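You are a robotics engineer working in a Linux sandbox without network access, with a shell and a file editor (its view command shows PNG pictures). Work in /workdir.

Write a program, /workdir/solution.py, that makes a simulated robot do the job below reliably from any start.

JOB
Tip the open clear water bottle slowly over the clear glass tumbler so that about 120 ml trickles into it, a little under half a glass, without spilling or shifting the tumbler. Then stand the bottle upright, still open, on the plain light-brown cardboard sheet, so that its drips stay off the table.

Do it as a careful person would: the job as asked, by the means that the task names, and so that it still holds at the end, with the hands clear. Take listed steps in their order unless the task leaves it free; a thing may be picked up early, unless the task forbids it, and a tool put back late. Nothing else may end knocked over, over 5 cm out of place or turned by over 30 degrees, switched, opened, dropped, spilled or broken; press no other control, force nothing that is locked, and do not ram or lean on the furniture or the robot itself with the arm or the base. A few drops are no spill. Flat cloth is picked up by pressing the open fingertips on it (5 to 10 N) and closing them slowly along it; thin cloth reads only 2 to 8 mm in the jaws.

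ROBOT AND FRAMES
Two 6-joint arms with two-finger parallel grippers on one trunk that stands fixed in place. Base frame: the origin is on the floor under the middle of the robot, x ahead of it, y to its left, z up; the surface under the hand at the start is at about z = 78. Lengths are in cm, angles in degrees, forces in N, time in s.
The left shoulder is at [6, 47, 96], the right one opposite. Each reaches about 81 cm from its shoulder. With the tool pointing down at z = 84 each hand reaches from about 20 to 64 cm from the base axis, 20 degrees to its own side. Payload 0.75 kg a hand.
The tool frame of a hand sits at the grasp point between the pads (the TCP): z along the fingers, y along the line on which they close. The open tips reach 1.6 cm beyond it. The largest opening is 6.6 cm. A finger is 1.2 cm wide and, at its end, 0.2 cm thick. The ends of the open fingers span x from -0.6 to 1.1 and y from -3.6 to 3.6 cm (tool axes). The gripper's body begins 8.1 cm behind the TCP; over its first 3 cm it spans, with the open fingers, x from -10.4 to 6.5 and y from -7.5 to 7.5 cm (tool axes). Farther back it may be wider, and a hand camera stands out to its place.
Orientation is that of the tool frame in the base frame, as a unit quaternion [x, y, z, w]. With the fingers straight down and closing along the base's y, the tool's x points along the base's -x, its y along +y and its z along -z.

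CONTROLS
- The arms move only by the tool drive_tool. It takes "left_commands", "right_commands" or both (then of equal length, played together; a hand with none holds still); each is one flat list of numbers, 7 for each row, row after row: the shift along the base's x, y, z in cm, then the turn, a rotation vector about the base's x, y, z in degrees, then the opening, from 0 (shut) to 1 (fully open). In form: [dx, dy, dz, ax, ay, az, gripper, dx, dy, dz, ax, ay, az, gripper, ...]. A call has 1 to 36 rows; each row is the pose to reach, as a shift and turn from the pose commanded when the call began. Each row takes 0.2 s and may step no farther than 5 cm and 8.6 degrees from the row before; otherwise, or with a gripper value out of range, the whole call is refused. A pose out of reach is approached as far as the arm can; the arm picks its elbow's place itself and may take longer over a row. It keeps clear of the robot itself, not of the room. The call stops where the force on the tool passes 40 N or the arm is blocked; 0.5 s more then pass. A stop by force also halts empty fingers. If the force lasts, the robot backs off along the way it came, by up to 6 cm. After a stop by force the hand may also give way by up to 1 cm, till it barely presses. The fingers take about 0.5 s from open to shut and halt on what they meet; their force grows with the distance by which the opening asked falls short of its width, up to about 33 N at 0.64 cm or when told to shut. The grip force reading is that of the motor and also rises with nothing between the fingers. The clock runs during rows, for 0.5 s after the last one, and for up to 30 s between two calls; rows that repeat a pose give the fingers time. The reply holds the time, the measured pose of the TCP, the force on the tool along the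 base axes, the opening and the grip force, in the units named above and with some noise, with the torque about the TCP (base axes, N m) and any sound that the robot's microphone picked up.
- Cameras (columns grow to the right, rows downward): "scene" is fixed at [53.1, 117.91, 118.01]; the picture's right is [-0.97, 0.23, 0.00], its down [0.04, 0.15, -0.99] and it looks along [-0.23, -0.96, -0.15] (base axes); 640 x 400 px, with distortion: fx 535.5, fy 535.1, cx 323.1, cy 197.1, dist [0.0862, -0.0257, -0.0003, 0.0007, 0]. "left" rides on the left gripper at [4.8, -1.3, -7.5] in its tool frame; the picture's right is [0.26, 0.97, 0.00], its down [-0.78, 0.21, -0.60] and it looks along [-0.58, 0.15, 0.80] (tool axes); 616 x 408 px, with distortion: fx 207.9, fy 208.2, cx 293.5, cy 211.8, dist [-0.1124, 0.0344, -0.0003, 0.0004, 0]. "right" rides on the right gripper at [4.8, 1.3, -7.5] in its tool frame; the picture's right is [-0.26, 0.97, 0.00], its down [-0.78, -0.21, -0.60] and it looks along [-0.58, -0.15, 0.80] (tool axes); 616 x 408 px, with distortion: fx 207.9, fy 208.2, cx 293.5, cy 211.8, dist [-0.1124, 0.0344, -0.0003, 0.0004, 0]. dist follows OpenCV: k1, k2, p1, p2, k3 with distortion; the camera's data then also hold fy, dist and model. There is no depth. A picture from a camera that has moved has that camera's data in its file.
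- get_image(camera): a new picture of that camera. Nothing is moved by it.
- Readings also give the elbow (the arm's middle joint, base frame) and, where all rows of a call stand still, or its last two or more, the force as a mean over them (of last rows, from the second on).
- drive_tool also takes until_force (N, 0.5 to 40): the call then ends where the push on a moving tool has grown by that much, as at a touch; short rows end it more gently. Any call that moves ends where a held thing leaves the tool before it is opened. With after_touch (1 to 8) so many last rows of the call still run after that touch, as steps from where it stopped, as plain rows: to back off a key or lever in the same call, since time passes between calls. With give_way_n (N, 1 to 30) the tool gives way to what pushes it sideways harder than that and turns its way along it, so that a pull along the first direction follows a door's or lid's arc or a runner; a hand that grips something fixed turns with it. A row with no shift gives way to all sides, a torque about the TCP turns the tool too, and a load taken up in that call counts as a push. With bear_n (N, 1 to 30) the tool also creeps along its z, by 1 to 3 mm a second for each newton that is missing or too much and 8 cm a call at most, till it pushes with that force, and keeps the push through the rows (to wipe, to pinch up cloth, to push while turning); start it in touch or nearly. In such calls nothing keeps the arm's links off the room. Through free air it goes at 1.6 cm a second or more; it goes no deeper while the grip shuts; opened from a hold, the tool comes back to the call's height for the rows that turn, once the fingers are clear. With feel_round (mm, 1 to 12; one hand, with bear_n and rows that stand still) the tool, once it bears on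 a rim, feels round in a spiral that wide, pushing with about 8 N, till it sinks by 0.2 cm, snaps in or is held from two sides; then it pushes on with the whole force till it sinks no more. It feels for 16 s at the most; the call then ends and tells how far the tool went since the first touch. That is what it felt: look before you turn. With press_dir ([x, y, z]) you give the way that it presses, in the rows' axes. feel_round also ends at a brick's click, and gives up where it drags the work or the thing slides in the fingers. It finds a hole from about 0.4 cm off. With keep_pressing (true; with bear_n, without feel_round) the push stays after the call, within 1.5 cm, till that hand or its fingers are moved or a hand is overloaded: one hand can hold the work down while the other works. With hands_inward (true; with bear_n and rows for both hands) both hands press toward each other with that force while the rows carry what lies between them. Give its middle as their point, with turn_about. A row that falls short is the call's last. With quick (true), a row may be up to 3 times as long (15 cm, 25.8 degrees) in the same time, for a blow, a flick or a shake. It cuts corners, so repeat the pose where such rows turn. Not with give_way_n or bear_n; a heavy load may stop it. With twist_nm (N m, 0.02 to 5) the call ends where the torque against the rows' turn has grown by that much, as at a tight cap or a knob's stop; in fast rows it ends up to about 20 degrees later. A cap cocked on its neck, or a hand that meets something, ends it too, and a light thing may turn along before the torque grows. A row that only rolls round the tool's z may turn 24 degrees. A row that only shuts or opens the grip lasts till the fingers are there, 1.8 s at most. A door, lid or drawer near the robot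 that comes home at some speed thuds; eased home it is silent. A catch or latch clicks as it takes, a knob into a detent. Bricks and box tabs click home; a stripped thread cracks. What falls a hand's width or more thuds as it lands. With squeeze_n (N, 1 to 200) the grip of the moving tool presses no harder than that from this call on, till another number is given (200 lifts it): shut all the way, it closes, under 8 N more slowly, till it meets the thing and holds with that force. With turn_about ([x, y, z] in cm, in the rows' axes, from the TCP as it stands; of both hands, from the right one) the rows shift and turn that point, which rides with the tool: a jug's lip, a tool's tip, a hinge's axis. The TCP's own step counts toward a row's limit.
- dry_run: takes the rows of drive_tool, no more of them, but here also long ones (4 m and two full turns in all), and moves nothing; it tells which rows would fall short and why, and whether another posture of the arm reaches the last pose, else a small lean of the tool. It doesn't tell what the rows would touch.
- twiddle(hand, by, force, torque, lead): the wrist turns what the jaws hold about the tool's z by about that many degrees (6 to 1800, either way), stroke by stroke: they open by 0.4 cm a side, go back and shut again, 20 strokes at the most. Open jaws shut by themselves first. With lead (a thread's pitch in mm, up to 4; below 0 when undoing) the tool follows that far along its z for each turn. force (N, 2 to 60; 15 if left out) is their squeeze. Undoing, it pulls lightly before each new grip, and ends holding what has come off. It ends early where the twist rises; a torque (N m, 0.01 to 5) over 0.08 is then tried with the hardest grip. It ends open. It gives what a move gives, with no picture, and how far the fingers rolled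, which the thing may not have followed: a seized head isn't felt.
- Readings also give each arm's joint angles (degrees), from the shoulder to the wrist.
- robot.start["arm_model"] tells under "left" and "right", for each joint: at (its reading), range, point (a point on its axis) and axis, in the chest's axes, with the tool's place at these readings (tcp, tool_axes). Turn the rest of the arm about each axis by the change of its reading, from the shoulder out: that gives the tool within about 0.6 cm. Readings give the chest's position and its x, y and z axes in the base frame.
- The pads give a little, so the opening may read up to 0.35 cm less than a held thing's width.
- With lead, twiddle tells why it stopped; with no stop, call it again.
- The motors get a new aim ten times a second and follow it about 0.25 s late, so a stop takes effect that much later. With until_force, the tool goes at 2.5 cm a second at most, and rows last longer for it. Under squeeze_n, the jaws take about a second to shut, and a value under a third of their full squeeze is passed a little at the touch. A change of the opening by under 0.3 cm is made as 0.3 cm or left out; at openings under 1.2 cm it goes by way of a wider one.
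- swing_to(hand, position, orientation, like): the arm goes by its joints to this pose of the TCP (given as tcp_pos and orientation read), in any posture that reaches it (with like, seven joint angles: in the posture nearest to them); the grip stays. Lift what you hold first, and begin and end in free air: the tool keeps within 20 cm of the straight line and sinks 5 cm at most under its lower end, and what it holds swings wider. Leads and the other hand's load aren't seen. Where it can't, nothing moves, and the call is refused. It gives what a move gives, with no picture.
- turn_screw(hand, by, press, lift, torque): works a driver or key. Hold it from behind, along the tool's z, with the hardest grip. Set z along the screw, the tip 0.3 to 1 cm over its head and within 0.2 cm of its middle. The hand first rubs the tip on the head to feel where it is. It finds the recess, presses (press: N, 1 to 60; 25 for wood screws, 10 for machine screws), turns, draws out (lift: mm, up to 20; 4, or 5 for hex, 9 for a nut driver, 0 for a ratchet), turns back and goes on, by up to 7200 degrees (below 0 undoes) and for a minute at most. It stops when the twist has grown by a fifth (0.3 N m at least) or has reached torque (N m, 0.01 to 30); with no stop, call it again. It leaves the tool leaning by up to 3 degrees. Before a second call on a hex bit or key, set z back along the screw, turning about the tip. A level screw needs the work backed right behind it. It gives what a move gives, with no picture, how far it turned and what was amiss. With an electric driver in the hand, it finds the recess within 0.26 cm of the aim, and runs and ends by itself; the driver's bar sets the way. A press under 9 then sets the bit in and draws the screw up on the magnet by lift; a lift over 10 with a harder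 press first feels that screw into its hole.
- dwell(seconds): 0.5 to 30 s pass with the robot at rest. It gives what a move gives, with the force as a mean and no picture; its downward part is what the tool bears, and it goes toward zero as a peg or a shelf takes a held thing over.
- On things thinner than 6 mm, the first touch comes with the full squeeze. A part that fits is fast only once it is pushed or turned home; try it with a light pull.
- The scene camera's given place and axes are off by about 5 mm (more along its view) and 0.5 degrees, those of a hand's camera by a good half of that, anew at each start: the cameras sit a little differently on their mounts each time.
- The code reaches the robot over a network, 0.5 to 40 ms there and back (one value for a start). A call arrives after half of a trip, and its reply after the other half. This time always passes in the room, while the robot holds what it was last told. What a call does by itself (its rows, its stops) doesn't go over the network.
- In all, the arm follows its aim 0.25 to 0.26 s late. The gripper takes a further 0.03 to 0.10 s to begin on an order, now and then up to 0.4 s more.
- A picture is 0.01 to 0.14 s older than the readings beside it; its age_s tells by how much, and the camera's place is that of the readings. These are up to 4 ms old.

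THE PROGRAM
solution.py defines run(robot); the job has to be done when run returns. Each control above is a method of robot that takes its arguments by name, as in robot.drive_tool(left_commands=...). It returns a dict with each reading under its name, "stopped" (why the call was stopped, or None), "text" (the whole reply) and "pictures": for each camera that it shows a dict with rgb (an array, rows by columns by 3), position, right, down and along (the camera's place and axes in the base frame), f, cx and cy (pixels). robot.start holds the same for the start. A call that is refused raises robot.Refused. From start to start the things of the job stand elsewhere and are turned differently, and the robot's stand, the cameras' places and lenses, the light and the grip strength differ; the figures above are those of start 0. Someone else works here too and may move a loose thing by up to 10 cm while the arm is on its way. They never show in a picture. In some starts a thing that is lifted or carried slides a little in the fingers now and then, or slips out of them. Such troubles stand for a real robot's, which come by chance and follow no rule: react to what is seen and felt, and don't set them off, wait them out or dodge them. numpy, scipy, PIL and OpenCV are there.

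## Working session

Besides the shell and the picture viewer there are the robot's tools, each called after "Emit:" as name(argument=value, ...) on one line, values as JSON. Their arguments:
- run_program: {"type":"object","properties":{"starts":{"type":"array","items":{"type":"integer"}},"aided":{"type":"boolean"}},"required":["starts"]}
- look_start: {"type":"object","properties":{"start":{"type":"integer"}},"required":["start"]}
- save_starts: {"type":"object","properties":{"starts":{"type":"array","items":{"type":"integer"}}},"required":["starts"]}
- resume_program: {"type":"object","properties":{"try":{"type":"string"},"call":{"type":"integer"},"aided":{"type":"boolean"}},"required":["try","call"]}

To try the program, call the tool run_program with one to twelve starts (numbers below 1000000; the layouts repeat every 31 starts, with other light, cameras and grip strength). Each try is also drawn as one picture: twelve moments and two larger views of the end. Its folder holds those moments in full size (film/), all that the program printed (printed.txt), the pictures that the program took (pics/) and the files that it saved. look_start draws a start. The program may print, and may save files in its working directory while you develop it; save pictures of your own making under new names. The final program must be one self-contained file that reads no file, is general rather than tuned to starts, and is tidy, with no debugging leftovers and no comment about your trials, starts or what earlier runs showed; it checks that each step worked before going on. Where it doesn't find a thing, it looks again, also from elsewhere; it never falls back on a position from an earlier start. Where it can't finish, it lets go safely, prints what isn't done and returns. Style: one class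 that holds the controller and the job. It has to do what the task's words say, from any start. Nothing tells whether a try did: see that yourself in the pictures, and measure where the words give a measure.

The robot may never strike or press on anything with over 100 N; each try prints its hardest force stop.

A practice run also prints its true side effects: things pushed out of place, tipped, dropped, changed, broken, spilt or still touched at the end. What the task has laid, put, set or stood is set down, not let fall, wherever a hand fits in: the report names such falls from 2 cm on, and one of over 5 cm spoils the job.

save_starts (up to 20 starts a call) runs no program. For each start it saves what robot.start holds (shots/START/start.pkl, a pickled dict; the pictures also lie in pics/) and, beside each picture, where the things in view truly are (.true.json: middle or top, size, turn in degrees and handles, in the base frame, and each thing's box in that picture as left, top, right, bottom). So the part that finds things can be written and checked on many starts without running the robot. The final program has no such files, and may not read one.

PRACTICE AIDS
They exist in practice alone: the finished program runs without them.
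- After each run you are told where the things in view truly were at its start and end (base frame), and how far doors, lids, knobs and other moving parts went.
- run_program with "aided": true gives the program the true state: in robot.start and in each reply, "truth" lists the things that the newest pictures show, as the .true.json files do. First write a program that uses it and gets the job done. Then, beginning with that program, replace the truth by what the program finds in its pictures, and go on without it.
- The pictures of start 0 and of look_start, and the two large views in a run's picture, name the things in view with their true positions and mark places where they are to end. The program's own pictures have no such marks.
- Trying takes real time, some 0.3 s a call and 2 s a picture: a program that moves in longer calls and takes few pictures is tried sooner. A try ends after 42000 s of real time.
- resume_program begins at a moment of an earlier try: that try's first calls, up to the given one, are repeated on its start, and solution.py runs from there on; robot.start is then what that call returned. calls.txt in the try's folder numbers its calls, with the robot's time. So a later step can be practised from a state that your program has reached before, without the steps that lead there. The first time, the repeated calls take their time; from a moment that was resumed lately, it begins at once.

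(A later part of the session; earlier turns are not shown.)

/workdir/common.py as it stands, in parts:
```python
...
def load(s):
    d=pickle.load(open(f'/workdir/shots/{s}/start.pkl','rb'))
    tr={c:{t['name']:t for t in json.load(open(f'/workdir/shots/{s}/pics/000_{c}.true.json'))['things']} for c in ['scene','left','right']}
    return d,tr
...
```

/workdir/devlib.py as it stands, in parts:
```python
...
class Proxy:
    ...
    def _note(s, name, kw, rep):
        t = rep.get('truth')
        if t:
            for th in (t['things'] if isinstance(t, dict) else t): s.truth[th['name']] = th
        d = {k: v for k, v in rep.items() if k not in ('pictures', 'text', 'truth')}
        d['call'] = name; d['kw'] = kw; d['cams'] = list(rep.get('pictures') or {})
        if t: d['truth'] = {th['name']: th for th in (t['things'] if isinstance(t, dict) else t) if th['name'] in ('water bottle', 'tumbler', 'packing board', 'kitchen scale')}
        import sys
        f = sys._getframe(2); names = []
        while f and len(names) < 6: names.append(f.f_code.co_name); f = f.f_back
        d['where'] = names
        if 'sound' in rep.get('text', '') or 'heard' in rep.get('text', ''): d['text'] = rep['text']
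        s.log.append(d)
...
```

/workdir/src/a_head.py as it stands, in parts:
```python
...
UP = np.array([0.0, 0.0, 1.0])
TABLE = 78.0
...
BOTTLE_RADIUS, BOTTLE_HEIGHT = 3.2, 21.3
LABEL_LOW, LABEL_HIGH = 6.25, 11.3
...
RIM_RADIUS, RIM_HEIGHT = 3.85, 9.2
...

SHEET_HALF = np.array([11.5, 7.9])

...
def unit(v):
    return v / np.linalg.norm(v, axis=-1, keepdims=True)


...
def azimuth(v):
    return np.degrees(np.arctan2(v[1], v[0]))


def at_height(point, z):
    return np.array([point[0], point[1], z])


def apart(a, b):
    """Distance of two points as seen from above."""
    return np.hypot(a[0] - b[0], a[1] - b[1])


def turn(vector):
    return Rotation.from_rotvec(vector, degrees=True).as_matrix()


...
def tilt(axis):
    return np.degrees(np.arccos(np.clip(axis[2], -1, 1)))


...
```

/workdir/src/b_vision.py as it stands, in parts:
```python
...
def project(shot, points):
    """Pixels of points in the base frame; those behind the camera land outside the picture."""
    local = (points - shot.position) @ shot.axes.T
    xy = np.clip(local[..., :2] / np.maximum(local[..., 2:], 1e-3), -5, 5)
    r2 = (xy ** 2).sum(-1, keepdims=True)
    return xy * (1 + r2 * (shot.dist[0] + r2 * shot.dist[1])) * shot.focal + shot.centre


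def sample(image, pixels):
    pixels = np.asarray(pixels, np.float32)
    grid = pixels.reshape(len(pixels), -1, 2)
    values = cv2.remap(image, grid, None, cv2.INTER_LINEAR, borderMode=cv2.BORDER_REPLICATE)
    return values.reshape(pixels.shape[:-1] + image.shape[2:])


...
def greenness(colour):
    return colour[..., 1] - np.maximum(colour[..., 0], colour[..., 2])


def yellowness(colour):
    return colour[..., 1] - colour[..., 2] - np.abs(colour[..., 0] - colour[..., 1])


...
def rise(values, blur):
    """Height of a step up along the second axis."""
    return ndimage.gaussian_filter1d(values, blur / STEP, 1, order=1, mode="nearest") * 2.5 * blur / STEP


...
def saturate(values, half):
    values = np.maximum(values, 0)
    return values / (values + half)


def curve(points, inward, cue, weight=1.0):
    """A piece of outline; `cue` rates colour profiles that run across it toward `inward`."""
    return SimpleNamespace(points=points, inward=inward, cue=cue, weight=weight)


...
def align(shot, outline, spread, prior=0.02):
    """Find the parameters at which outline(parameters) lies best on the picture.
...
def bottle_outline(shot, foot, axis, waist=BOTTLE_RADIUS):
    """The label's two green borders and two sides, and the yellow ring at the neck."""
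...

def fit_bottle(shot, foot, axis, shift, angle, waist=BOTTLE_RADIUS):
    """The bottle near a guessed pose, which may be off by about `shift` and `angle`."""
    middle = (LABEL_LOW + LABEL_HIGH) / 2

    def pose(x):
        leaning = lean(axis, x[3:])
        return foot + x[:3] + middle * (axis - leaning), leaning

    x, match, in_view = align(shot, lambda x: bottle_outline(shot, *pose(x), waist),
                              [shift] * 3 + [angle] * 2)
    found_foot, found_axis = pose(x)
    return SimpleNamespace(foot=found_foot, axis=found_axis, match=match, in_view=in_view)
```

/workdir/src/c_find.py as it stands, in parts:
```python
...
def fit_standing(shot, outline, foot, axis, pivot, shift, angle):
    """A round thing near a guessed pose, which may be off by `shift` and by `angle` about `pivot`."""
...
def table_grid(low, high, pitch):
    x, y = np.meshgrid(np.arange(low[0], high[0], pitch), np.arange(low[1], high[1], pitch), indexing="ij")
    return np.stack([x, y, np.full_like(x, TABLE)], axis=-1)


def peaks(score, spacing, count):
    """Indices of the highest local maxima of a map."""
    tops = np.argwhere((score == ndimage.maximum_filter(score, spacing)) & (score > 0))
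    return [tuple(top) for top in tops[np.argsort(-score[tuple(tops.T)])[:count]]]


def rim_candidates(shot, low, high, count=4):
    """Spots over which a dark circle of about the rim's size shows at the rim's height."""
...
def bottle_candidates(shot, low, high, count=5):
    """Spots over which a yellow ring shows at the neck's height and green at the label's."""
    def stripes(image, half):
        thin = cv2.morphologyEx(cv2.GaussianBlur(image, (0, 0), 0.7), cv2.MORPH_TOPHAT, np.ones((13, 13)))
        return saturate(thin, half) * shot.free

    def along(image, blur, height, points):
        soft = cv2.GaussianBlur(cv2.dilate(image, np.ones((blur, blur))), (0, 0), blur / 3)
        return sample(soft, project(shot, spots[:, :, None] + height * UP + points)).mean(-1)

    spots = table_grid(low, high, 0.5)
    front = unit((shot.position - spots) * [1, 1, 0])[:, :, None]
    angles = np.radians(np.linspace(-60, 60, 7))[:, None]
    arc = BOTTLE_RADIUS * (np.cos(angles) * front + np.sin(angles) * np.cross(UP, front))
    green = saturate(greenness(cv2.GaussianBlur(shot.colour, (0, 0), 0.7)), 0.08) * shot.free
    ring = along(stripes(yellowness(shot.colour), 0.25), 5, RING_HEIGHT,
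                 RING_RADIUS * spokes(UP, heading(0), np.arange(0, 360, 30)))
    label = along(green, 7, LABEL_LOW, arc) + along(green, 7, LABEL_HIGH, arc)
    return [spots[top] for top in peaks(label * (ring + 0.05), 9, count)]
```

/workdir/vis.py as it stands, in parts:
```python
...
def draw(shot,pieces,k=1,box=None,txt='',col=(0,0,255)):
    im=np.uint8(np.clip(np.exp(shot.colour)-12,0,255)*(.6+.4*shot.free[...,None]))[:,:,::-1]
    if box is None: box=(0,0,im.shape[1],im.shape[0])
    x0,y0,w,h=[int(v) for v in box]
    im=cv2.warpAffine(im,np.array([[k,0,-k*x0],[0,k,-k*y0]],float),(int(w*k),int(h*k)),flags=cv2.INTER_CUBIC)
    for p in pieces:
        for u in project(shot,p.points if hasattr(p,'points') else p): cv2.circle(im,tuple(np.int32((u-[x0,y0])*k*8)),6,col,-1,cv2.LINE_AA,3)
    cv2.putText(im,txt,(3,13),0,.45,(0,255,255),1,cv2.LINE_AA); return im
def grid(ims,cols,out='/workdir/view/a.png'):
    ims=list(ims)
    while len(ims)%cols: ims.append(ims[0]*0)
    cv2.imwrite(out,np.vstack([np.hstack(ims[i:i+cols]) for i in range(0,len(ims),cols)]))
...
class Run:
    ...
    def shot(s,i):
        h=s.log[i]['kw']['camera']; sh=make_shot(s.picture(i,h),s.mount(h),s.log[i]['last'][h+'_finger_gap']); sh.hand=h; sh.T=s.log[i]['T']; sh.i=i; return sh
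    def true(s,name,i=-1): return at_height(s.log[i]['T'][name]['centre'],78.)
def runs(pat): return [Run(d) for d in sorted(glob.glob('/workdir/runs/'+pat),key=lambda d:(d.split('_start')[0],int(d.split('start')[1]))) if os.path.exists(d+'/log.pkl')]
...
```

View /workdir/view/a.png

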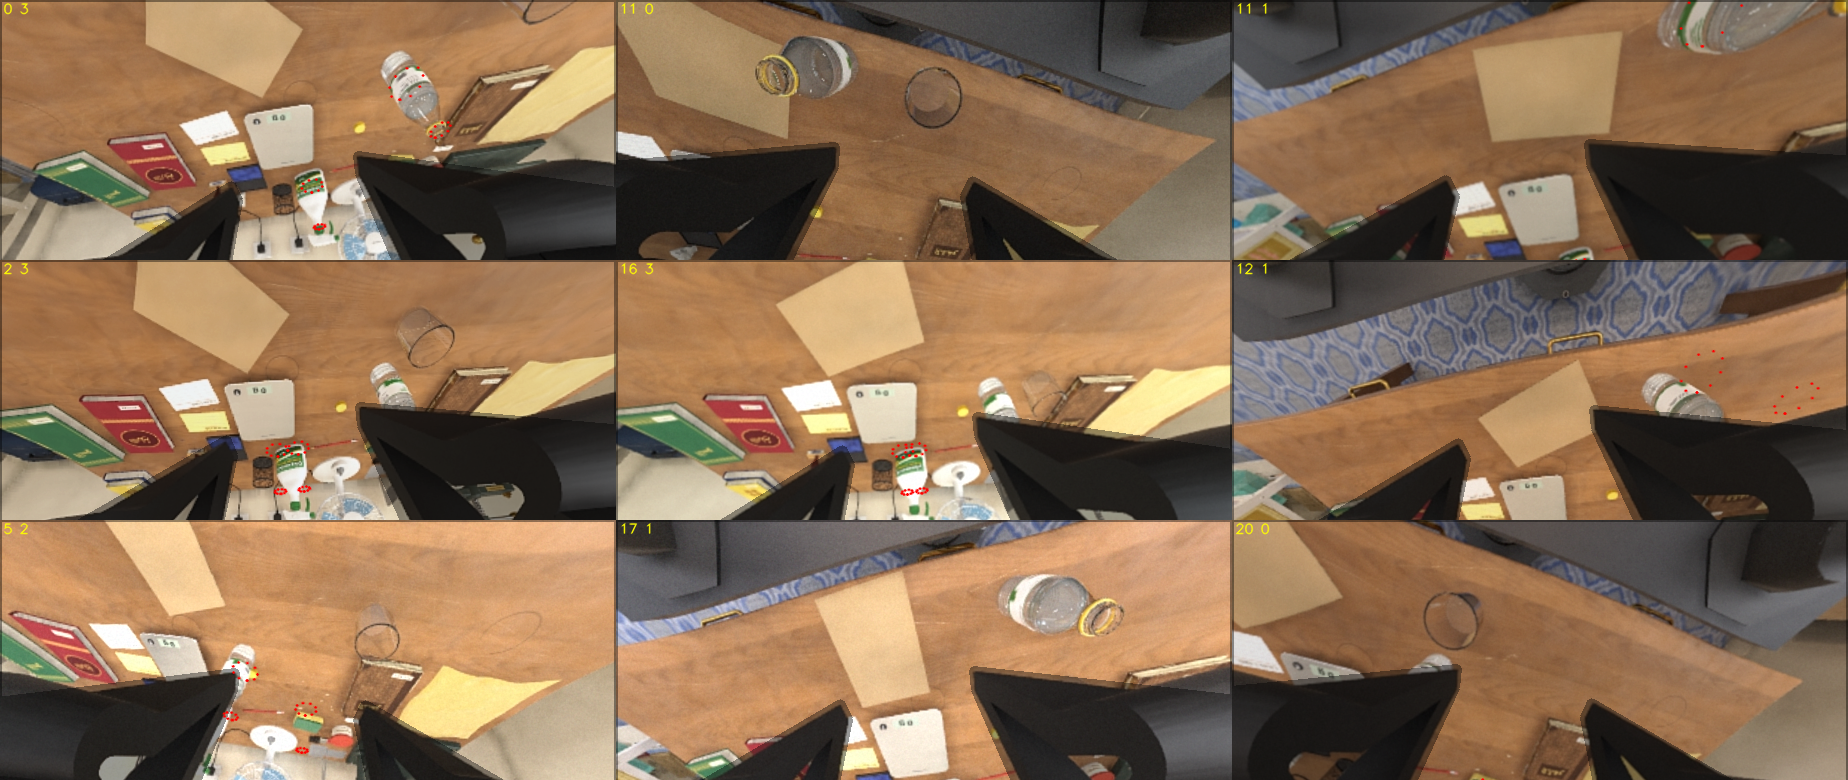

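```bash
cd /workdir && python3 - <<'E'
s=open('src/c_find.py').read()
s=s.replace("""    green = saturate(greenness(cv2.GaussianBlur(shot.colour, (0, 0), 0.7)), 0.08) * shot.free
""","""    colour = cv2.GaussianBlur(shot.colour, (0, 0), 0.7)
    green = saturate(greenness(colour), 0.08) * shot.free
    white = saturate(0.3 - np.ptp(colour, axis=-1), 0.1) * saturate(colour.mean(-1) - 4.3, 0.3) * shot.free
""").replace("""    label = along(green, 7, LABEL_LOW, arc) + along(green, 7, LABEL_HIGH, arc)
    return [spots[top] for top in peaks(label * (ring + 0.05), 9, count)]""","""    label = (along(green, 7, LABEL_LOW, arc) + along(green, 7, LABEL_HIGH, arc)
             + along(white, 5, LABEL_HIGH - 1.5, arc))
    return [spots[top] for top in peaks(label * ring ** 2, 9, count)]""")
s+='''

def on_table(shot, point, height):
    """Where a point seen in this shot really is, if it lies at this height.

    The height that the picture gives is off through the camera's tilt, its height and the
    judged distance. Each takes its likely share of the error.
    """
    ray = point - shot.position
    reach, drop = np.hypot(ray[0], ray[1]), -ray[2]
    tilting, stretching, lifting = (0.045 * reach) ** 2, (0.025 * drop) ** 2, 0.8 ** 2
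    error = (height - point[2]) / (tilting + stretching + lifting)
    outward = error * (0.045 ** 2 - 0.025 ** 2) * reach * drop
    return at_height(point + outward * unit(at_height(ray, 0)), TABLE)
'''
open('src/c_find.py','w').write(s)
s=open('src/b_vision.py').read()
s=s[:s.index('\n\ndef fit_bottle')]
open('src/b_vision.py','w').write(s)
E
cat > t8.py <<'E'
from vis import *
import time,sys
lo,hi=np.array([18,-25.]),np.array([72,40.])
out=[]
for r in runs('006*'):
    for k,(i,h) in enumerate(r.pics):
        s=r.shot(i)
        for name,f,ol,piv in [('tumbler',rim_candidates,tumbler_outline,9.2),('water bottle',bottle_candidates,bottle_outline,12)]:
            t=r.true(name)
            for j,c in enumerate(f(s,lo,hi)):
                F=fit_standing(s,ol,c,UP,piv,1.5,4)
                out.append(dict(run=r.name,k=k,name=name,j=j,c=c,F=F,t=t,p=on_table(s,F.foot+piv*F.axis,78+piv),cam=s.position))
pickle.dump(out,open('fits.pkl','wb'))
E
time python3 t8.py; cat > t9.py <<'E'
from vis import *
O=pickle.load(open('fits.pkl','rb'))
for name in ['tumbler','water bottle']:
    A=[o for o in O if o['name']==name]
    for o in A: o['s']=(o['F'].match*o['F'].in_view)@([.6,.4] if name=='tumbler' else [.22,.22,.12,.12,.32]); o['ok']=apart(o['c'],o['t'])<7.5
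    A.sort(key=lambda o:-o['s'])
    print(name,''.join('T' if o['ok'] else '.' for o in A)[:150])
    for o in [o for o in A if not o['ok']][:5]+[o for o in A if o['ok']][:70:6]:
        print(o['run'],o['k'],o['j'],o['ok'],f"{o['s']:.2f}",o['F'].match,o['F'].in_view,(o['c']-o['t'])[:2],(o['p']-o['t'])[:2],f"z{o['F'].foot[2]-78:.1f} tilt{tilt(o['F'].axis):.0f}")
    G=[o for o in A if o['ok']][:45]
    print('rms',[np.sqrt(np.mean([apart(o[k],o['t'])**2 for o in G])) for k in 'cp'],np.mean([(o['F'].foot+10*o['F'].axis-o['t']-10*UP)@unit(o['t']+10*UP-o['cam'])/np.linalg.norm(o['t']+10*UP-o['cam']) for o in G]))
E
python3 t9.py
```

```text
tumbler TTTTTTTTTTTTTTTTTTTTTTTTTTTTTTTTTTTTTTTT.TTTT.TTTTTTTTTTTTTTTT.TTTT.T.T.T....T...........................................T...T.....................T..
006_start11 3 0 False 0.47 [0.25 0.8 ] [1. 1.] [ 47.7 -43.2] [ 49.46 -42.93] z-1.1 tilt3
006_start11 5 0 False 0.46 [0.23 0.8 ] [1. 1.] [ 45.9 -43.6] [ 46.71 -43.24] z-0.0 tilt1
006_start11 1 0 False 0.42 [0.14 0.82] [1. 1.] [ 48.3 -43.8] [ 48.34 -43.93] z0.3 tilt2
006_start2 2 2 False 0.40 [0.26 0.6 ] [1. 1.] [14.3 -3.2] [14.58 -3.31] z-0.1 tilt5
006_start23 1 3 False 0.40 [0.2  0.69] [1. 1.] [-18.9 -31.7] [-20.73 -31.56] z-1.6 tilt7
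006_start2 2 0 True 0.63 [0.62 0.63] [1. 1.] [ 2.9 -0.2] [ 2.03 -0.13] z0.7 tilt6
006_start23 2 0 True 0.57 [0.54 0.63] [1. 1.] [ 1.7 -0.7] [ 0.79 -0.97] z0.7 tilt4
006_start5 2 0 True 0.56 [0.52 0.6 ] [1. 1.] [1.9 1.7] [0.76 0.95] z1.0 tilt5
006_start20 7 0 True 0.53 [0.57 0.47] [1. 1.] [ 0.9 -1. ] [ 0.97 -0.83] z-0.3 tilt2
006_start3 0 0 True 0.51 [0.64 0.55] [0.77 1.  ] [-1.8 -1.9] [-1.92 -2.05] z-0.0 tilt4
006_start13 6 0 True 0.50 [0.51 0.48] [1. 1.] [-0.1  1. ] [0.2  0.61] z-0.3 tilt4
006_start11 7 0 True 0.49 [0.51 0.46] [1. 1.] [-1.9  1.6] [-2.12  0.48] z0.9 tilt5
006_start5 6 0 True 0.46 [0.49 0.51] [0.87 1.  ] [-0.7  0.7] [-0.21 -0.02] z-0.5 tilt3
006_start5 7 0 True 0.45 [0.46 0.43] [1. 1.] [-0.5 -1.1] [-0.03 -0.36] z-0.6 tilt1
006_start17 5 0 True 0.43 [0.47 0.55] [1.  0.7] [0.8 0.5] [ 0.12 -0.27] z0.5 tilt3
006_start2 4 0 True 0.41 [0.67 0.59] [0.8 0.4] [ 3.1 -0.4] [ 1.89 -0.24] z0.9 tilt7
006_start16 6 0 True 0.38 [0.43 0.44] [0.78 1.  ] [ 0.9 -0.6] [-0.05 -0.39] z0.9 tilt4
rms [np.float64(1.8310895360109454), np.float64(1.2846023977152152)] -0.003824338094506122
water bottle TTTTTTTTTTTTTTTTTTTTT..TTTTTTTTTTTTTTT.TTT......T..T..T..............TTT.T.........T....T.T......................T.......T.T..............T...........
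006_start0 3 0 False 0.50 [0.73 0.41 0.81 0.47 0.3 ] [1. 1. 1. 1. 1.] [ 25.1 -19.6] [ 23.05 -19.38] z0.6 tilt4
006_start0 5 2 False 0.50 [0.75 0.37 0.81 0.43 0.32] [1. 1. 1. 1. 1.] [ 25.1 -23.1] [ 24.43 -22.62] z0.1 tilt2
006_start11 6 1 False 0.47 [0.42 0.12 0.48 0.54 0.7 ] [1. 1. 1. 1. 1.] [  1.8 -15.7] [  1.04 -15.6 ] z-0.3 tilt2
006_start2 6 1 False 0.46 [0.29 0.26 0.25 0.69 0.7 ] [1. 1. 1. 1. 1.] [ 7.7 -8.4] [ 4.97 -6.58] z-0.1 tilt1
006_start17 3 3 False 0.44 [0.71 0.56 0.71 0.61 0.02] [1. 1. 1. 1. 1.] [ 43.7 -21.2] [ 42.52 -18.52] z-1.2 tilt1
006_start2 6 0 True 0.61 [0.81 0.17 0.77 0.71 0.67] [1. 1. 1. 1. 1.] [ 0.7 -2.9] [-0.37 -1.68] z0.4 tilt4
006_start17 1 0 True 0.55 [0.58 0.33 0.68 0.73 0.57] [1. 1. 1. 1. 1.] [ 0.7 -0.2] [ 0.19 -0.58] z0.5 tilt1
006_start3 3 0 True 0.53 [0.78 0.13 0.75 0.69 0.5 ] [1. 1. 1. 1. 1.] [-0.6  0.4] [-0.69  0.52] z0.0 tilt2
006_start0 4 0 True 0.51 [0.7  0.22 0.68 0.71 0.45] [0.93 1.   1.   1.   1.  ] [-0.4  0.4] [-0.14  0.68] z0.1 tilt3
006_start16 4 0 True 0.49 [0.67 0.12 0.74 0.71 0.45] [1. 1. 1. 1. 1.] [-1.9 -2.2] [-1.73 -2.32] z-0.1 tilt2
006_start16 5 0 True 0.47 [0.73 0.14 0.73 0.65 0.36] [1. 1. 1. 1. 1.] [-0.4  1.3] [-0.92  1.17] z0.4 tilt3
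006_start16 5 2 True 0.46 [0.73 0.12 0.72 0.65 0.34] [1. 1. 1. 1. 1.] [-3.9 -4.2] [-2.83 -0.31] z1.9 tilt5
006_start17 2 0 True 0.39 [0.69 0.45 0.71 0.   0.55] [0.5 0.6 1.  0.  1. ] [1.7 0.3] [1.78 0.85] z0.5 tilt4
006_start20 5 0 True 0.36 [0.65 0.14 0.53 0.65 0.55] [0.33 1.   0.5  1.   1.  ] [ 1.5 -0.3] [2.29 0.21] z-0.1 tilt2
006_start5 2 4 True 0.27 [0.63 0.06 0.71 0.76 0.  ] [1.   0.37 1.   0.42 0.  ] [1.5 3.9] [-0.31  1.46] z0.7 tilt2
006_start16 7 1 True 0.19 [0.08 0.26 0.34 0.42 0.09] [1. 1. 1. 1. 1.] [5.1 4.3] [6.5  4.48] z0.8 tilt1
006_start20 3 2 True 0.16 [0.11 0.27 0.16 0.45 0.  ] [1. 1. 1. 1. 0.] [3.  5.7] [5.96 3.6 ] z1.4 tilt5
rms [np.float64(2.6049952015310898), np.float64(2.1548035602186437)] -0.004775986703306733
real	0m53.582s
user	0m57.486s
sys	0m2.342s
```

```bash
cd /workdir && cat > t10.py <<'E'
from vis import *
O=pickle.load(open('fits.pkl','rb'))
A=[o for o in O if o['name']=='water bottle']
for o in A: o['s']=(o['F'].match*o['F'].in_view)@[.22,.22,.12,.12,.32]; o['ok']=apart(o['c'],o['t'])<7.5
A.sort(key=lambda o:-o['s']); ims=[]
for o in [o for o in A if not o['ok']][:6]+[o for o in A if o['ok']][:36:3]:
    r=Run(o['run']); s=r.shot(r.pics[o['k']][0]); F=o['F']; u=project(s,F.foot+11*F.axis)
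    ims.append(draw(s,[p.points[::3] for p in bottle_outline(s,F.foot,F.axis)],k=2.2,box=(u[0]-70,u[1]-70,140,140),txt=str(F.match)))
grid(ims,6)
E
python3 t10.py
```

```text
(no output)
```

View /workdir/view/a.png

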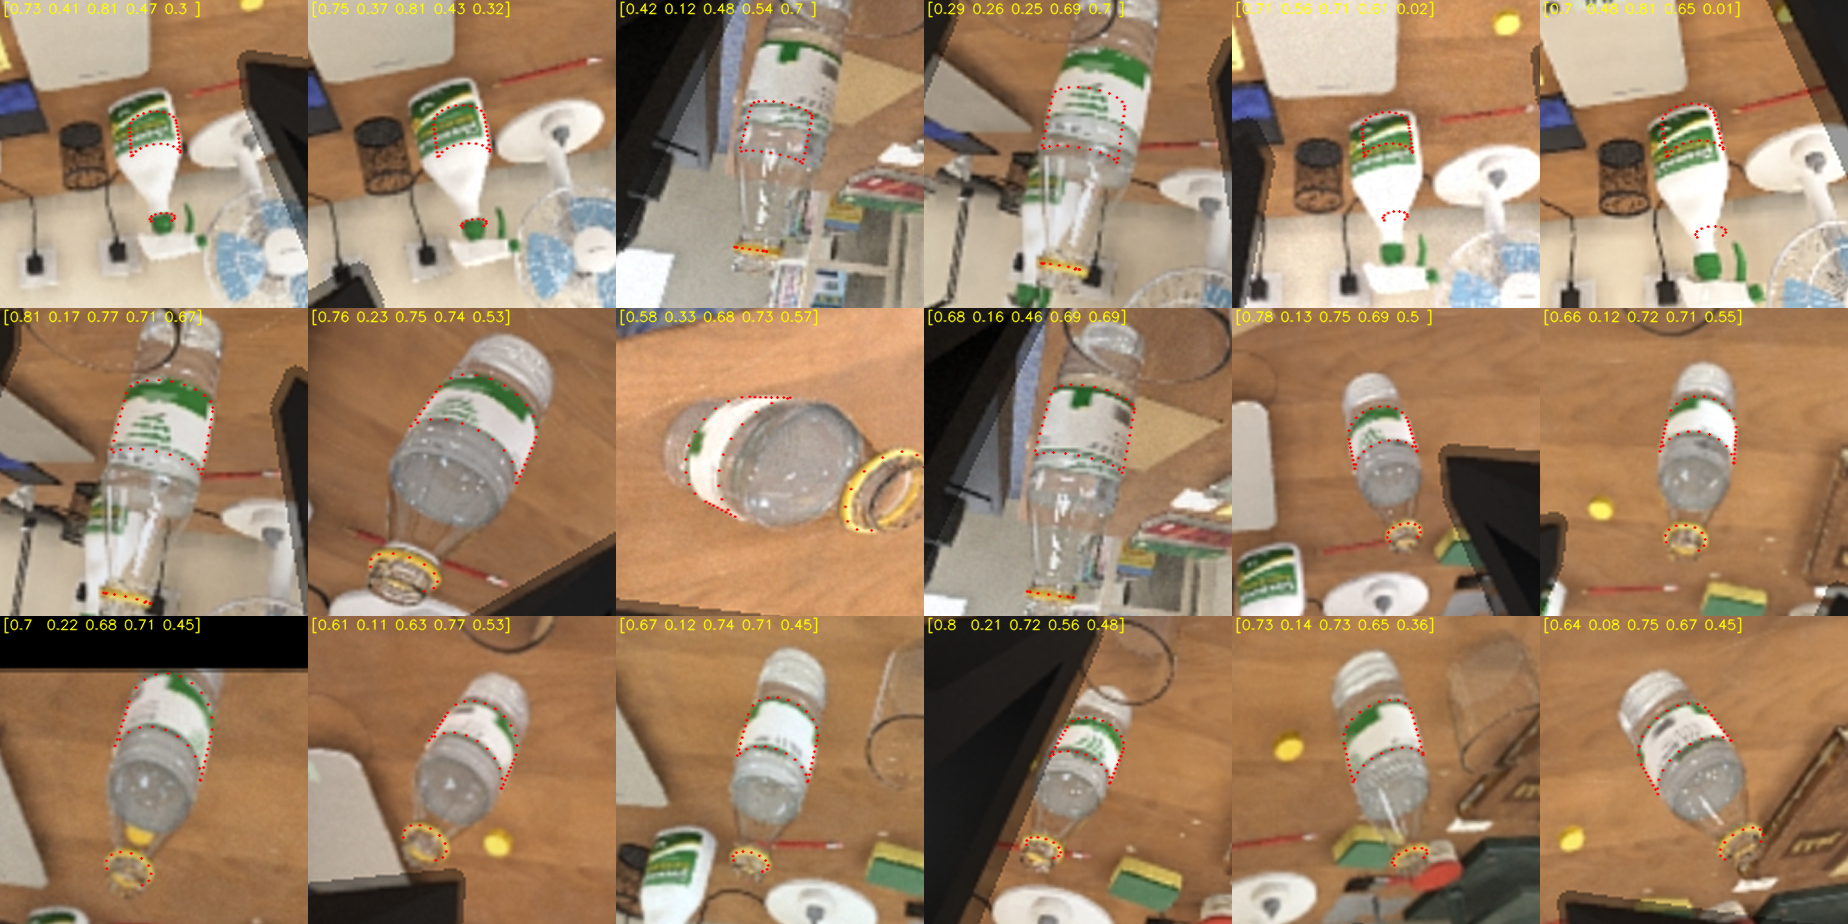

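```bash
cd /workdir && python3 - <<'E'
s=open('src/b_vision.py').read()
s=s.replace("    return colour[..., 1] - colour[..., 2] - np.abs(colour[..., 0] - colour[..., 1])","    return np.maximum(colour[..., 1] - colour[..., 2] - np.abs(colour[..., 0] - colour[..., 1]), 0)")
open('src/b_vision.py','w').write(s)
from vis import *
ims=[]
for r in runs('006*'):
    for k in (0,1,3):
        s=r.shot(r.pics[k][0]); c=r.true('packing board')
        g=table_grid([15,-50],[70,10],0.25); u=project(s,g); o=sample(s.colour,u); f=sample(s.free,u)>.9
        m=(np.hypot(*(g-c).transpose(2,0,1)[:2])<4)&f; w=np.median(o[f&(g[...,0]>30)&(g[...,0]<52)],0)
        if m.sum()>50:
            v=np.median(o[m],0); print(r.name[4:],k,np.exp(v).round(),np.exp(w).round(),f'G-R {v[1]-v[0]:.2f} {w[1]-w[0]:.2f} B-R {v[2]-v[0]:.2f} {w[2]-w[0]:.2f} G {v[1]-w[1]:.2f}') if k!=3 else 0
        ims.append(np.uint8(np.clip(np.exp(o)-12,0,255)*f[...,None])[::-1,::-1,::-1])
grid(ims,9)
E
```

```text
start0 0 [232. 197. 149.] [204. 154. 108.] G-R -0.16 -0.28 B-R -0.44 -0.63 G 0.25
start0 1 [207. 174. 131.] [178. 132.  91.] G-R -0.18 -0.30 B-R -0.46 -0.68 G 0.28
start2 0 [210. 173. 126.] [176. 127.  88.] G-R -0.19 -0.32 B-R -0.51 -0.70 G 0.31
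start2 1 [225. 184. 134.] [190. 138.  93.] G-R -0.20 -0.32 B-R -0.52 -0.71 G 0.29
start3 0 [194. 160. 120.] [162. 117.  84.] G-R -0.19 -0.33 B-R -0.48 -0.66 G 0.31
start3 1 [198. 166. 127.] [164. 120.  87.] G-R -0.17 -0.31 B-R -0.44 -0.63 G 0.32
start5 0 [263. 223. 170.] [225. 168. 118.] G-R -0.17 -0.29 B-R -0.43 -0.65 G 0.28
start5 1 [220. 181. 137.] [186. 133.  92.] G-R -0.20 -0.33 B-R -0.47 -0.70 G 0.30
start8 0 [224. 182. 131.] [190. 135.  90.] G-R -0.21 -0.34 B-R -0.54 -0.75 G 0.30
start8 1 [238. 194. 138.] [204. 146.  96.] G-R -0.21 -0.34 B-R -0.55 -0.76 G 0.28
start11 0 [185. 155. 115.] [150. 112.  79.] G-R -0.17 -0.30 B-R -0.47 -0.65 G 0.33
start11 1 [186. 156. 114.] [160. 118.  81.] G-R -0.17 -0.31 B-R -0.49 -0.69 G 0.28
start12 0 [266. 226. 169.] [223. 169. 118.] G-R -0.17 -0.28 B-R -0.46 -0.64 G 0.29
start12 1 [216. 173. 124.] [177. 126.  84.] G-R -0.22 -0.34 B-R -0.56 -0.74 G 0.32
start13 0 [215. 183. 138.] [183. 136.  96.] G-R -0.16 -0.30 B-R -0.45 -0.65 G 0.30
start13 1 [234. 191. 142.] [197. 141.  97.] G-R -0.20 -0.33 B-R -0.50 -0.71 G 0.30
start16 0 [216. 188. 142.] [191. 145. 100.] G-R -0.14 -0.27 B-R -0.42 -0.65 G 0.26
start16 1 [228. 194. 143.] [201. 150. 102.] G-R -0.16 -0.29 B-R -0.47 -0.68 G 0.25
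start17 0 [255. 208. 157.] [217. 163. 122.] G-R -0.20 -0.29 B-R -0.49 -0.58 G 0.25
start17 1 [250. 211. 162.] [217. 162. 114.] G-R -0.17 -0.29 B-R -0.43 -0.64 G 0.26
start20 0 [186. 153. 113.] [153. 110.  78.] G-R -0.20 -0.33 B-R -0.50 -0.68 G 0.32
start20 1 [223. 183. 134.] [183. 133.  92.] G-R -0.20 -0.32 B-R -0.51 -0.69 G 0.32
start23 0 [231. 188. 135.] [204. 146.  98.] G-R -0.21 -0.33 B-R -0.54 -0.73 G 0.25
start23 1 [263. 228. 172.] [211. 161. 112.] G-R -0.14 -0.27 B-R -0.42 -0.63 G 0.35
```

View /workdir/view/a.png

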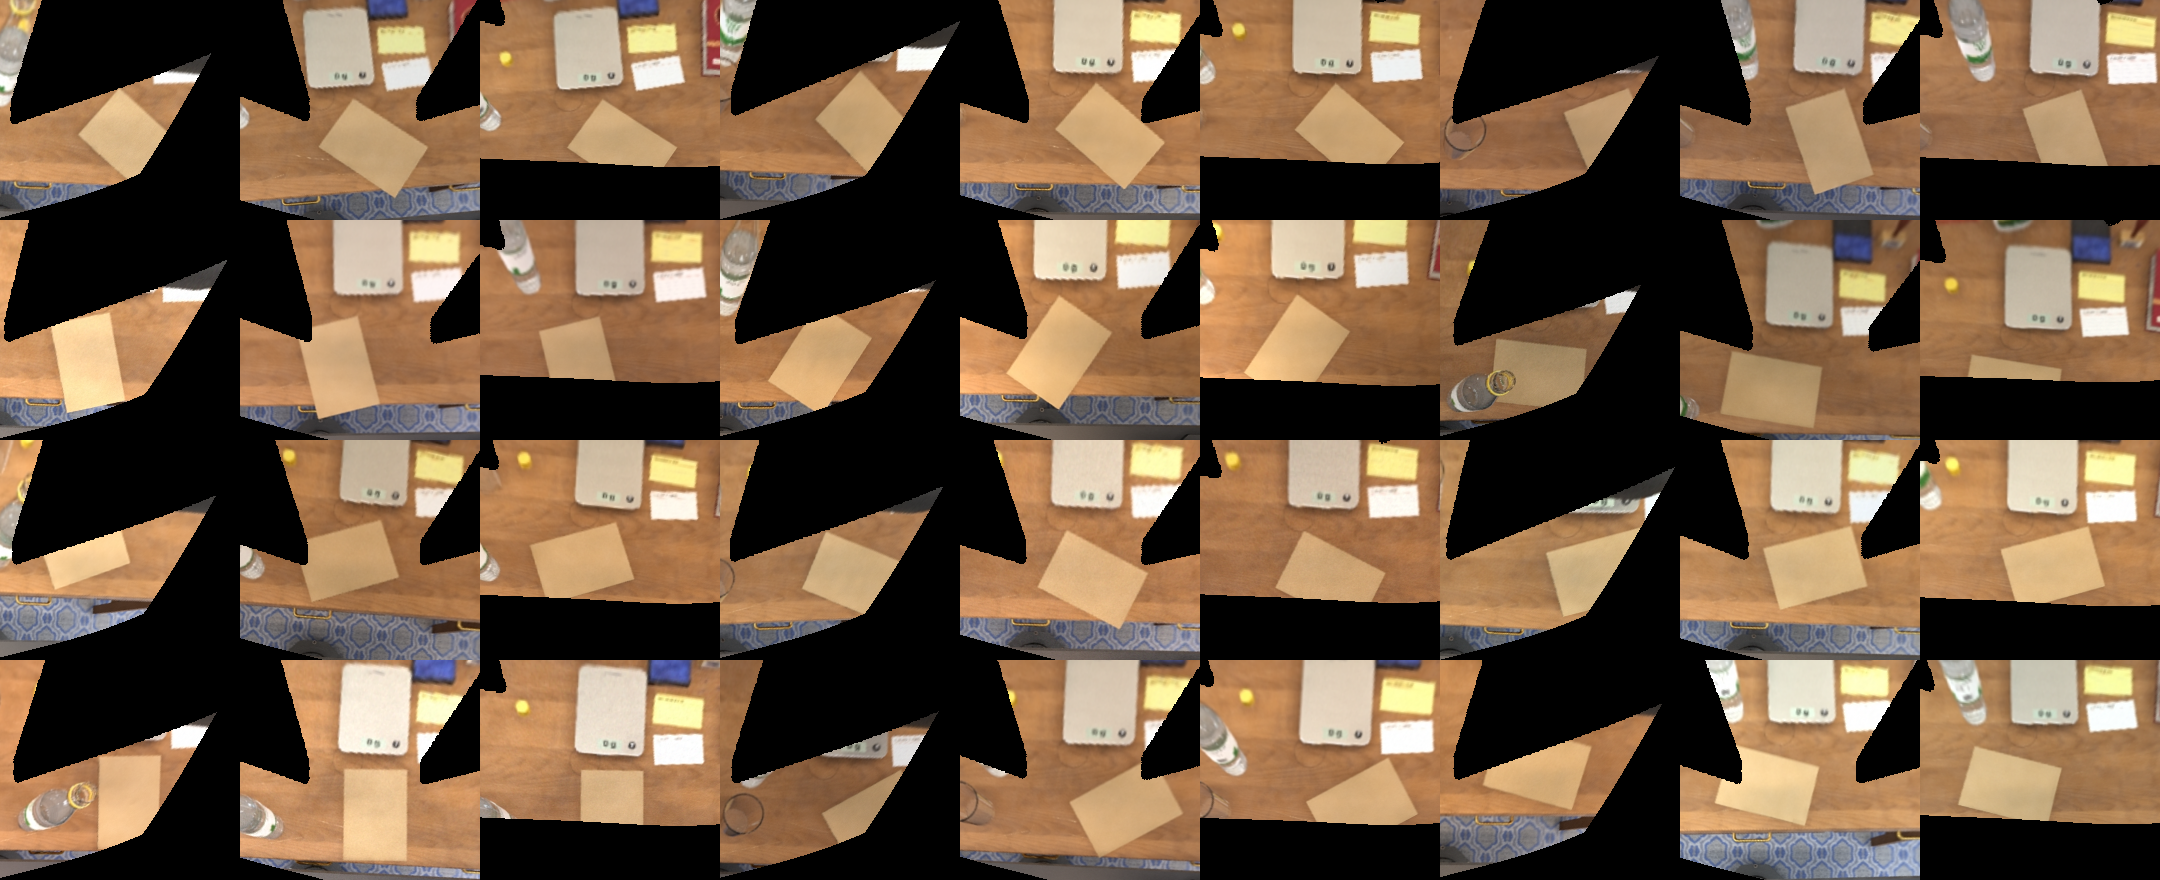

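```bash
cd /workdir && cat >> src/c_find.py <<'E'


def best_fit(fits, least):
    best = max(fits, key=lambda fit: fit.quality, default=None)
    return best if best is not None and best.quality >= least else None


def fit_bottle(shot, foot, axis, shift, angle, waist=BOTTLE_RADIUS):
    def outline(shot, foot, axis):
        return bottle_outline(shot, foot, axis, waist)

    return fit_standing(shot, outline, foot, axis, (LABEL_LOW + LABEL_HIGH) / 2, shift, angle)


def fit_tumbler(shot, foot, shift):
    fit = fit_standing(shot, tumbler_outline, foot, UP, RIM_HEIGHT, shift, 4.0)
    fit.rim = fit.foot + RIM_HEIGHT * fit.axis
    fit.place = on_table(shot, fit.rim, TABLE + RIM_HEIGHT)
    rim, floor = fit.match * fit.in_view
    fit.quality = rim ** 0.75 * min(floor, 0.5) ** 0.25
    return fit


def find_tumbler(shot, low, high):
    return best_fit([fit_tumbler(shot, spot, 1.5) for spot in rim_candidates(shot, low, high)], 0.34)


def find_bottle(shot, low, high):
    fits = [fit_bottle(shot, spot, UP, 1.5, 4.0) for spot in bottle_candidates(shot, low, high)]
    for fit in fits:
        border, _, *sides, ring = fit.match * fit.in_view
        fit.quality = np.cbrt(border * np.mean(sides) * ring) * (tilt(fit.axis) < 14)
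        fit.place = on_table(shot, fit.foot + 12 * fit.axis, TABLE + 12)
    return best_fit(fits, 0.42)


def sheet_outline(centre, axes):
    def edge(profiles):
        return np.sqrt(saturate(rise(profiles[..., 1], 1.2), 0.15)
                       * saturate(rise(profiles[..., 1] - profiles[..., 0], 1.8), 0.06))

    corners = centre + np.array([[1, 1], [1, -1], [-1, -1], [-1, 1]]) * SHEET_HALF @ axes[:, :2].T
    return [curve(np.linspace(start, end, 32)[1:-1], unit(2 * centre - start - end), edge)
            for start, end in zip(corners, np.roll(corners, 1, axis=0))]


def find_sheet(shot, low, high):
    """The rectangle that is a little paler and less red than the wood round it."""
    pitch, margin = 0.5, 16
    spots = table_grid(low - margin, high + margin, pitch)
    pixels = project(shot, spots)
    colour, free = sample(shot.colour, pixels), sample(shot.free, pixels)
    tint = colour[..., 1:] - colour[..., :1]
    wooden = (free > 0.9) & (np.abs(tint - WOOD_TINT) < [0.15, 0.25]).all(-1)
    if wooden.sum() < 400:
        return None
    off = (tint - np.quantile(tint[wooden], 0.35, axis=0) - SHEET_TINT) / [0.07, 0.13]
    evidence = np.float32((np.exp(-(off ** 2).sum(-1) / 2) - 0.4) * free)
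    window = table_grid([-margin] * 2, [margin + pitch] * 2, pitch)
    options = []
    for yaw in range(0, 180, 6):
        outside = (np.abs(window @ turn(yaw * UP)[:, :2]) - SHEET_HALF).max(-1)
        kernel = np.float32(outside < 0) - np.float32((outside >= 0) & (outside < 2.5))
        score = cv2.filter2D(evidence, -1, kernel / (outside < 0).sum(), borderType=cv2.BORDER_CONSTANT)
        options.append((score.max(), yaw, np.unravel_index(score.argmax(), score.shape)))
    likeness, yaw, top = max(options)

    def pose(x):
        return spots[top] + x[:3], turn(x[3:]) @ turn(yaw * UP)

    x, match, in_view = align(shot, lambda x: sheet_outline(*pose(x)), [1.5, 1.5, 1.5, 3, 3, 4])
    centre, axes = pose(x)
    edges = np.sort(match * in_view)
    fit = SimpleNamespace(centre=centre, axes=axes, yaw=azimuth(axes[:, 0]), place=on_table(shot, centre, TABLE),
                          quality=np.sqrt(edges[1] * edges.mean()) * (likeness > 0.25), likeness=likeness, match=match, in_view=in_view)
    return best_fit([fit], 0.25)
E
sed -i 's/^SHEET_HALF = np.array(\[11.5, 7.9\])$/# The sheet. Tints are the logarithms of green and of blue over red; the sheet'"'"'s is given over the wood'"'"'s.\nSHEET_HALF = np.array([11.5, 7.9])\nWOOD_TINT, SHEET_TINT = np.array([-0.31, -0.68]), np.array([0.14, 0.21])/' src/a_head.py
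cat > t11.py <<'E'
from vis import *
import sys
lo,hi=np.array([18,-45.]),np.array([70,40.])
_b=best_fit
def best_fit(f,l): return _b(f,0.01)
for r in runs(sys.argv[1]):
    S=[r.shot(i) for i,h in r.pics[:int(sys.argv[2])]]
    for name,f in [('tumbler',find_tumbler),('water bottle',find_bottle),('packing board',find_sheet)]:
        o=r.name[4:]+' '+name[0]
        for s in S:
            F=f(s,lo,hi); t=r.true(name,s.i)
            o+=' |'+(f' {F.quality:.2f} {(F.place-t)[0]:5.1f}{(F.place-t)[1]:5.1f}'+(f' {(F.yaw-s.T[name]["yaw"]+90)%180-90:3.0f}' if name[0]=='p' else '    ') if F else ' '*20)
        print(o)
E
python3 t11.py '006*' 6 | sort -k2,2 -s
```

```text
start0 p | 0.43  -1.6  0.5  -3 | 0.57  -2.4 -0.1   5 | 0.29  -1.7  1.5  -3 | 0.34  -2.5 -2.2   4 |                     |                    
start2 p | 0.45   0.4  1.0  -4 | 0.63  -1.0  0.2  -1 | 0.44   1.9  0.1  -2 | 0.44  -1.0  0.3  -1 |                     |                    
start3 p |                     | 0.58  -0.9  0.7  -2 |                     | 0.44  -1.0  1.5  -2 |                     |                    
start5 p | 0.54   0.4  0.7  -1 | 0.45  -1.6 -0.4   1 | 0.42   0.8  1.9  -1 | 0.37  -1.5 -0.8  -0 |                     |                    
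start8 p | 0.47  -0.3 -0.3   1 | 0.56   1.1 -0.3  -1 | 0.36  -0.3 -0.7  -0 | 0.47   1.2  0.1  -1 |                     |                    
start11 p | 0.42   0.3  0.8   2 | 0.64  -3.6  2.5  -1 | 0.29   0.2  0.5   2 |                     |                     |                    
start12 p | 0.36   1.8  3.9  -1 | 0.59  -2.2 -0.2  -5 | 0.66   3.1  4.2  -0 | 0.62  -2.5  1.0  -5 |                     |                    
start13 p | 0.46   0.5  0.2   2 | 0.58  -0.2  1.1  -3 |                     | 0.42  -0.1  1.5  -1 |                     |                    
start16 p | 0.25  -3.1 -2.8  -1 | 0.67  -0.9  1.2  -2 | 0.41  -3.0 -3.5  -4 | 0.59  -0.9  1.8  -2 |                     |                    
start17 p | 0.41   1.9  1.1  -1 | 0.65  -1.2 -0.3  -3 | 0.39   3.0  0.4  -2 | 0.38  -1.5  0.5  -3 |                     |                    
start20 p |                     | 0.58   0.1 -1.3  -3 |                     | 0.33   0.2 -0.7  -2 |                     |                    
start23 p | 0.28   1.5 -1.1  -1 | 0.60  -2.6  1.0   1 | 0.67   1.4 -0.9  -1 | 0.60  -2.5  0.4   1 |                     | 0.58  23.0 64.3 -80
start0 t | 0.50   0.3 -0.1     |                     | 0.56   0.4  0.5     |                     |                     |                    
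start2 t | 0.46   1.6 -0.3     | 0.40  -0.3  0.4     | 0.59   2.0 -0.1     | 0.57  -0.7  0.1     | 0.43   1.9 -0.2     |                    
start3 t | 0.49  -1.9 -2.0     | 0.60   0.1  0.2     | 0.60  -2.1 -1.9     | 0.58  -0.3  0.9     |                     |                    
start5 t | 0.49   0.9  0.6     |                     | 0.52   0.8  0.9     | 0.41  -1.2 -0.1     | 0.44   0.9  1.1     |                    
start8 t | 0.46  -1.1 -0.1     |                     | 0.44  -1.1 -0.2     |                     | 0.50  -1.1 -0.2     |                    
start11 t | 0.54  -0.5  0.6     |                     |                     |                     |                     |                    
start12 t | 0.39   1.6  2.3     |                     | 0.36   1.4  3.5     |                     | 0.38   2.6  3.4     | 0.40  -1.3 -0.7    
start13 t | 0.54  -0.7  0.3     | 0.54   0.6  0.5     | 0.52  -0.9 -0.0     | 0.46   0.2  1.0     |                     |                    
start16 t | 0.45  -1.2 -3.5     |                     | 0.43  -1.5 -3.2     |                     | 0.47  -1.3 -2.2     |                    
start17 t | 0.47   1.1  0.4     |                     | 0.47   1.3  0.5     | 0.41   0.3 -1.0     | 0.52   1.2 -0.1     | 0.45   0.1 -0.3    
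start20 t | 0.53  -0.8  0.3     | 0.55   1.9 -1.1     |                     | 0.44   2.1 -0.3     |                     |                    
start23 t | 0.52   0.5 -0.8     | 0.40  -3.0  0.1     | 0.53   0.8 -1.0     | 0.50  -3.1  0.1     |                     |                    
start0 w | 0.45   0.2 -0.5     |                     | 0.57  -0.1  0.1     | 0.59  -5.2 -1.8     | 0.59  -0.2  0.7     | 0.50  23.1-22.7    
start2 w | 0.57   3.8 -1.1     |                     | 0.67   3.3 -1.1     |                     | 0.66   3.8 -1.6     | 0.58  -0.9 -0.5    
start3 w |                     | 0.45   0.4 -0.2     |                     | 0.65  -0.7  0.5     | 0.63  -2.6 -1.4     | 0.64  -1.0  0.9    
start5 w |                     |                     |                     | 0.48  -1.9 -0.9     | 0.56   0.7  1.0     | 0.57  -1.4 -1.4    
start8 w | 0.63  -0.3 -0.0     |                     | 0.63  -0.6 -0.2     |                     | 0.67  -0.6 -0.2     | 0.61   1.0  0.9    
start11 w | 0.62  -0.2  0.8     |                     |                     |                     |                     |                    
start12 w |                     |                     | 0.62   1.7  3.3     | 0.63  -0.7  0.6     |                     |                    
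start13 w | 0.62  -0.2  0.8     |                     | 0.64  -1.2  0.5     |                     | 0.49  -0.7  0.3     | 0.53   0.2  1.9    
start16 w |                     |                     | 0.43  -1.7 -3.1     |                     | 0.60  -1.3 -2.5     | 0.57  -1.0  1.1    
start17 w | 0.62   1.4  0.8     | 0.61   0.2 -0.6     |                     |                     |                     |                    
start20 w |                     |                     | 0.61  -1.0  0.4     | 0.59   1.5 -1.3     |                     |                    
start23 w |                     |                     |                     | 0.51  -4.7 -0.5     | 0.52   1.9 -2.5     | 0.54  -4.1 -1.5    
```

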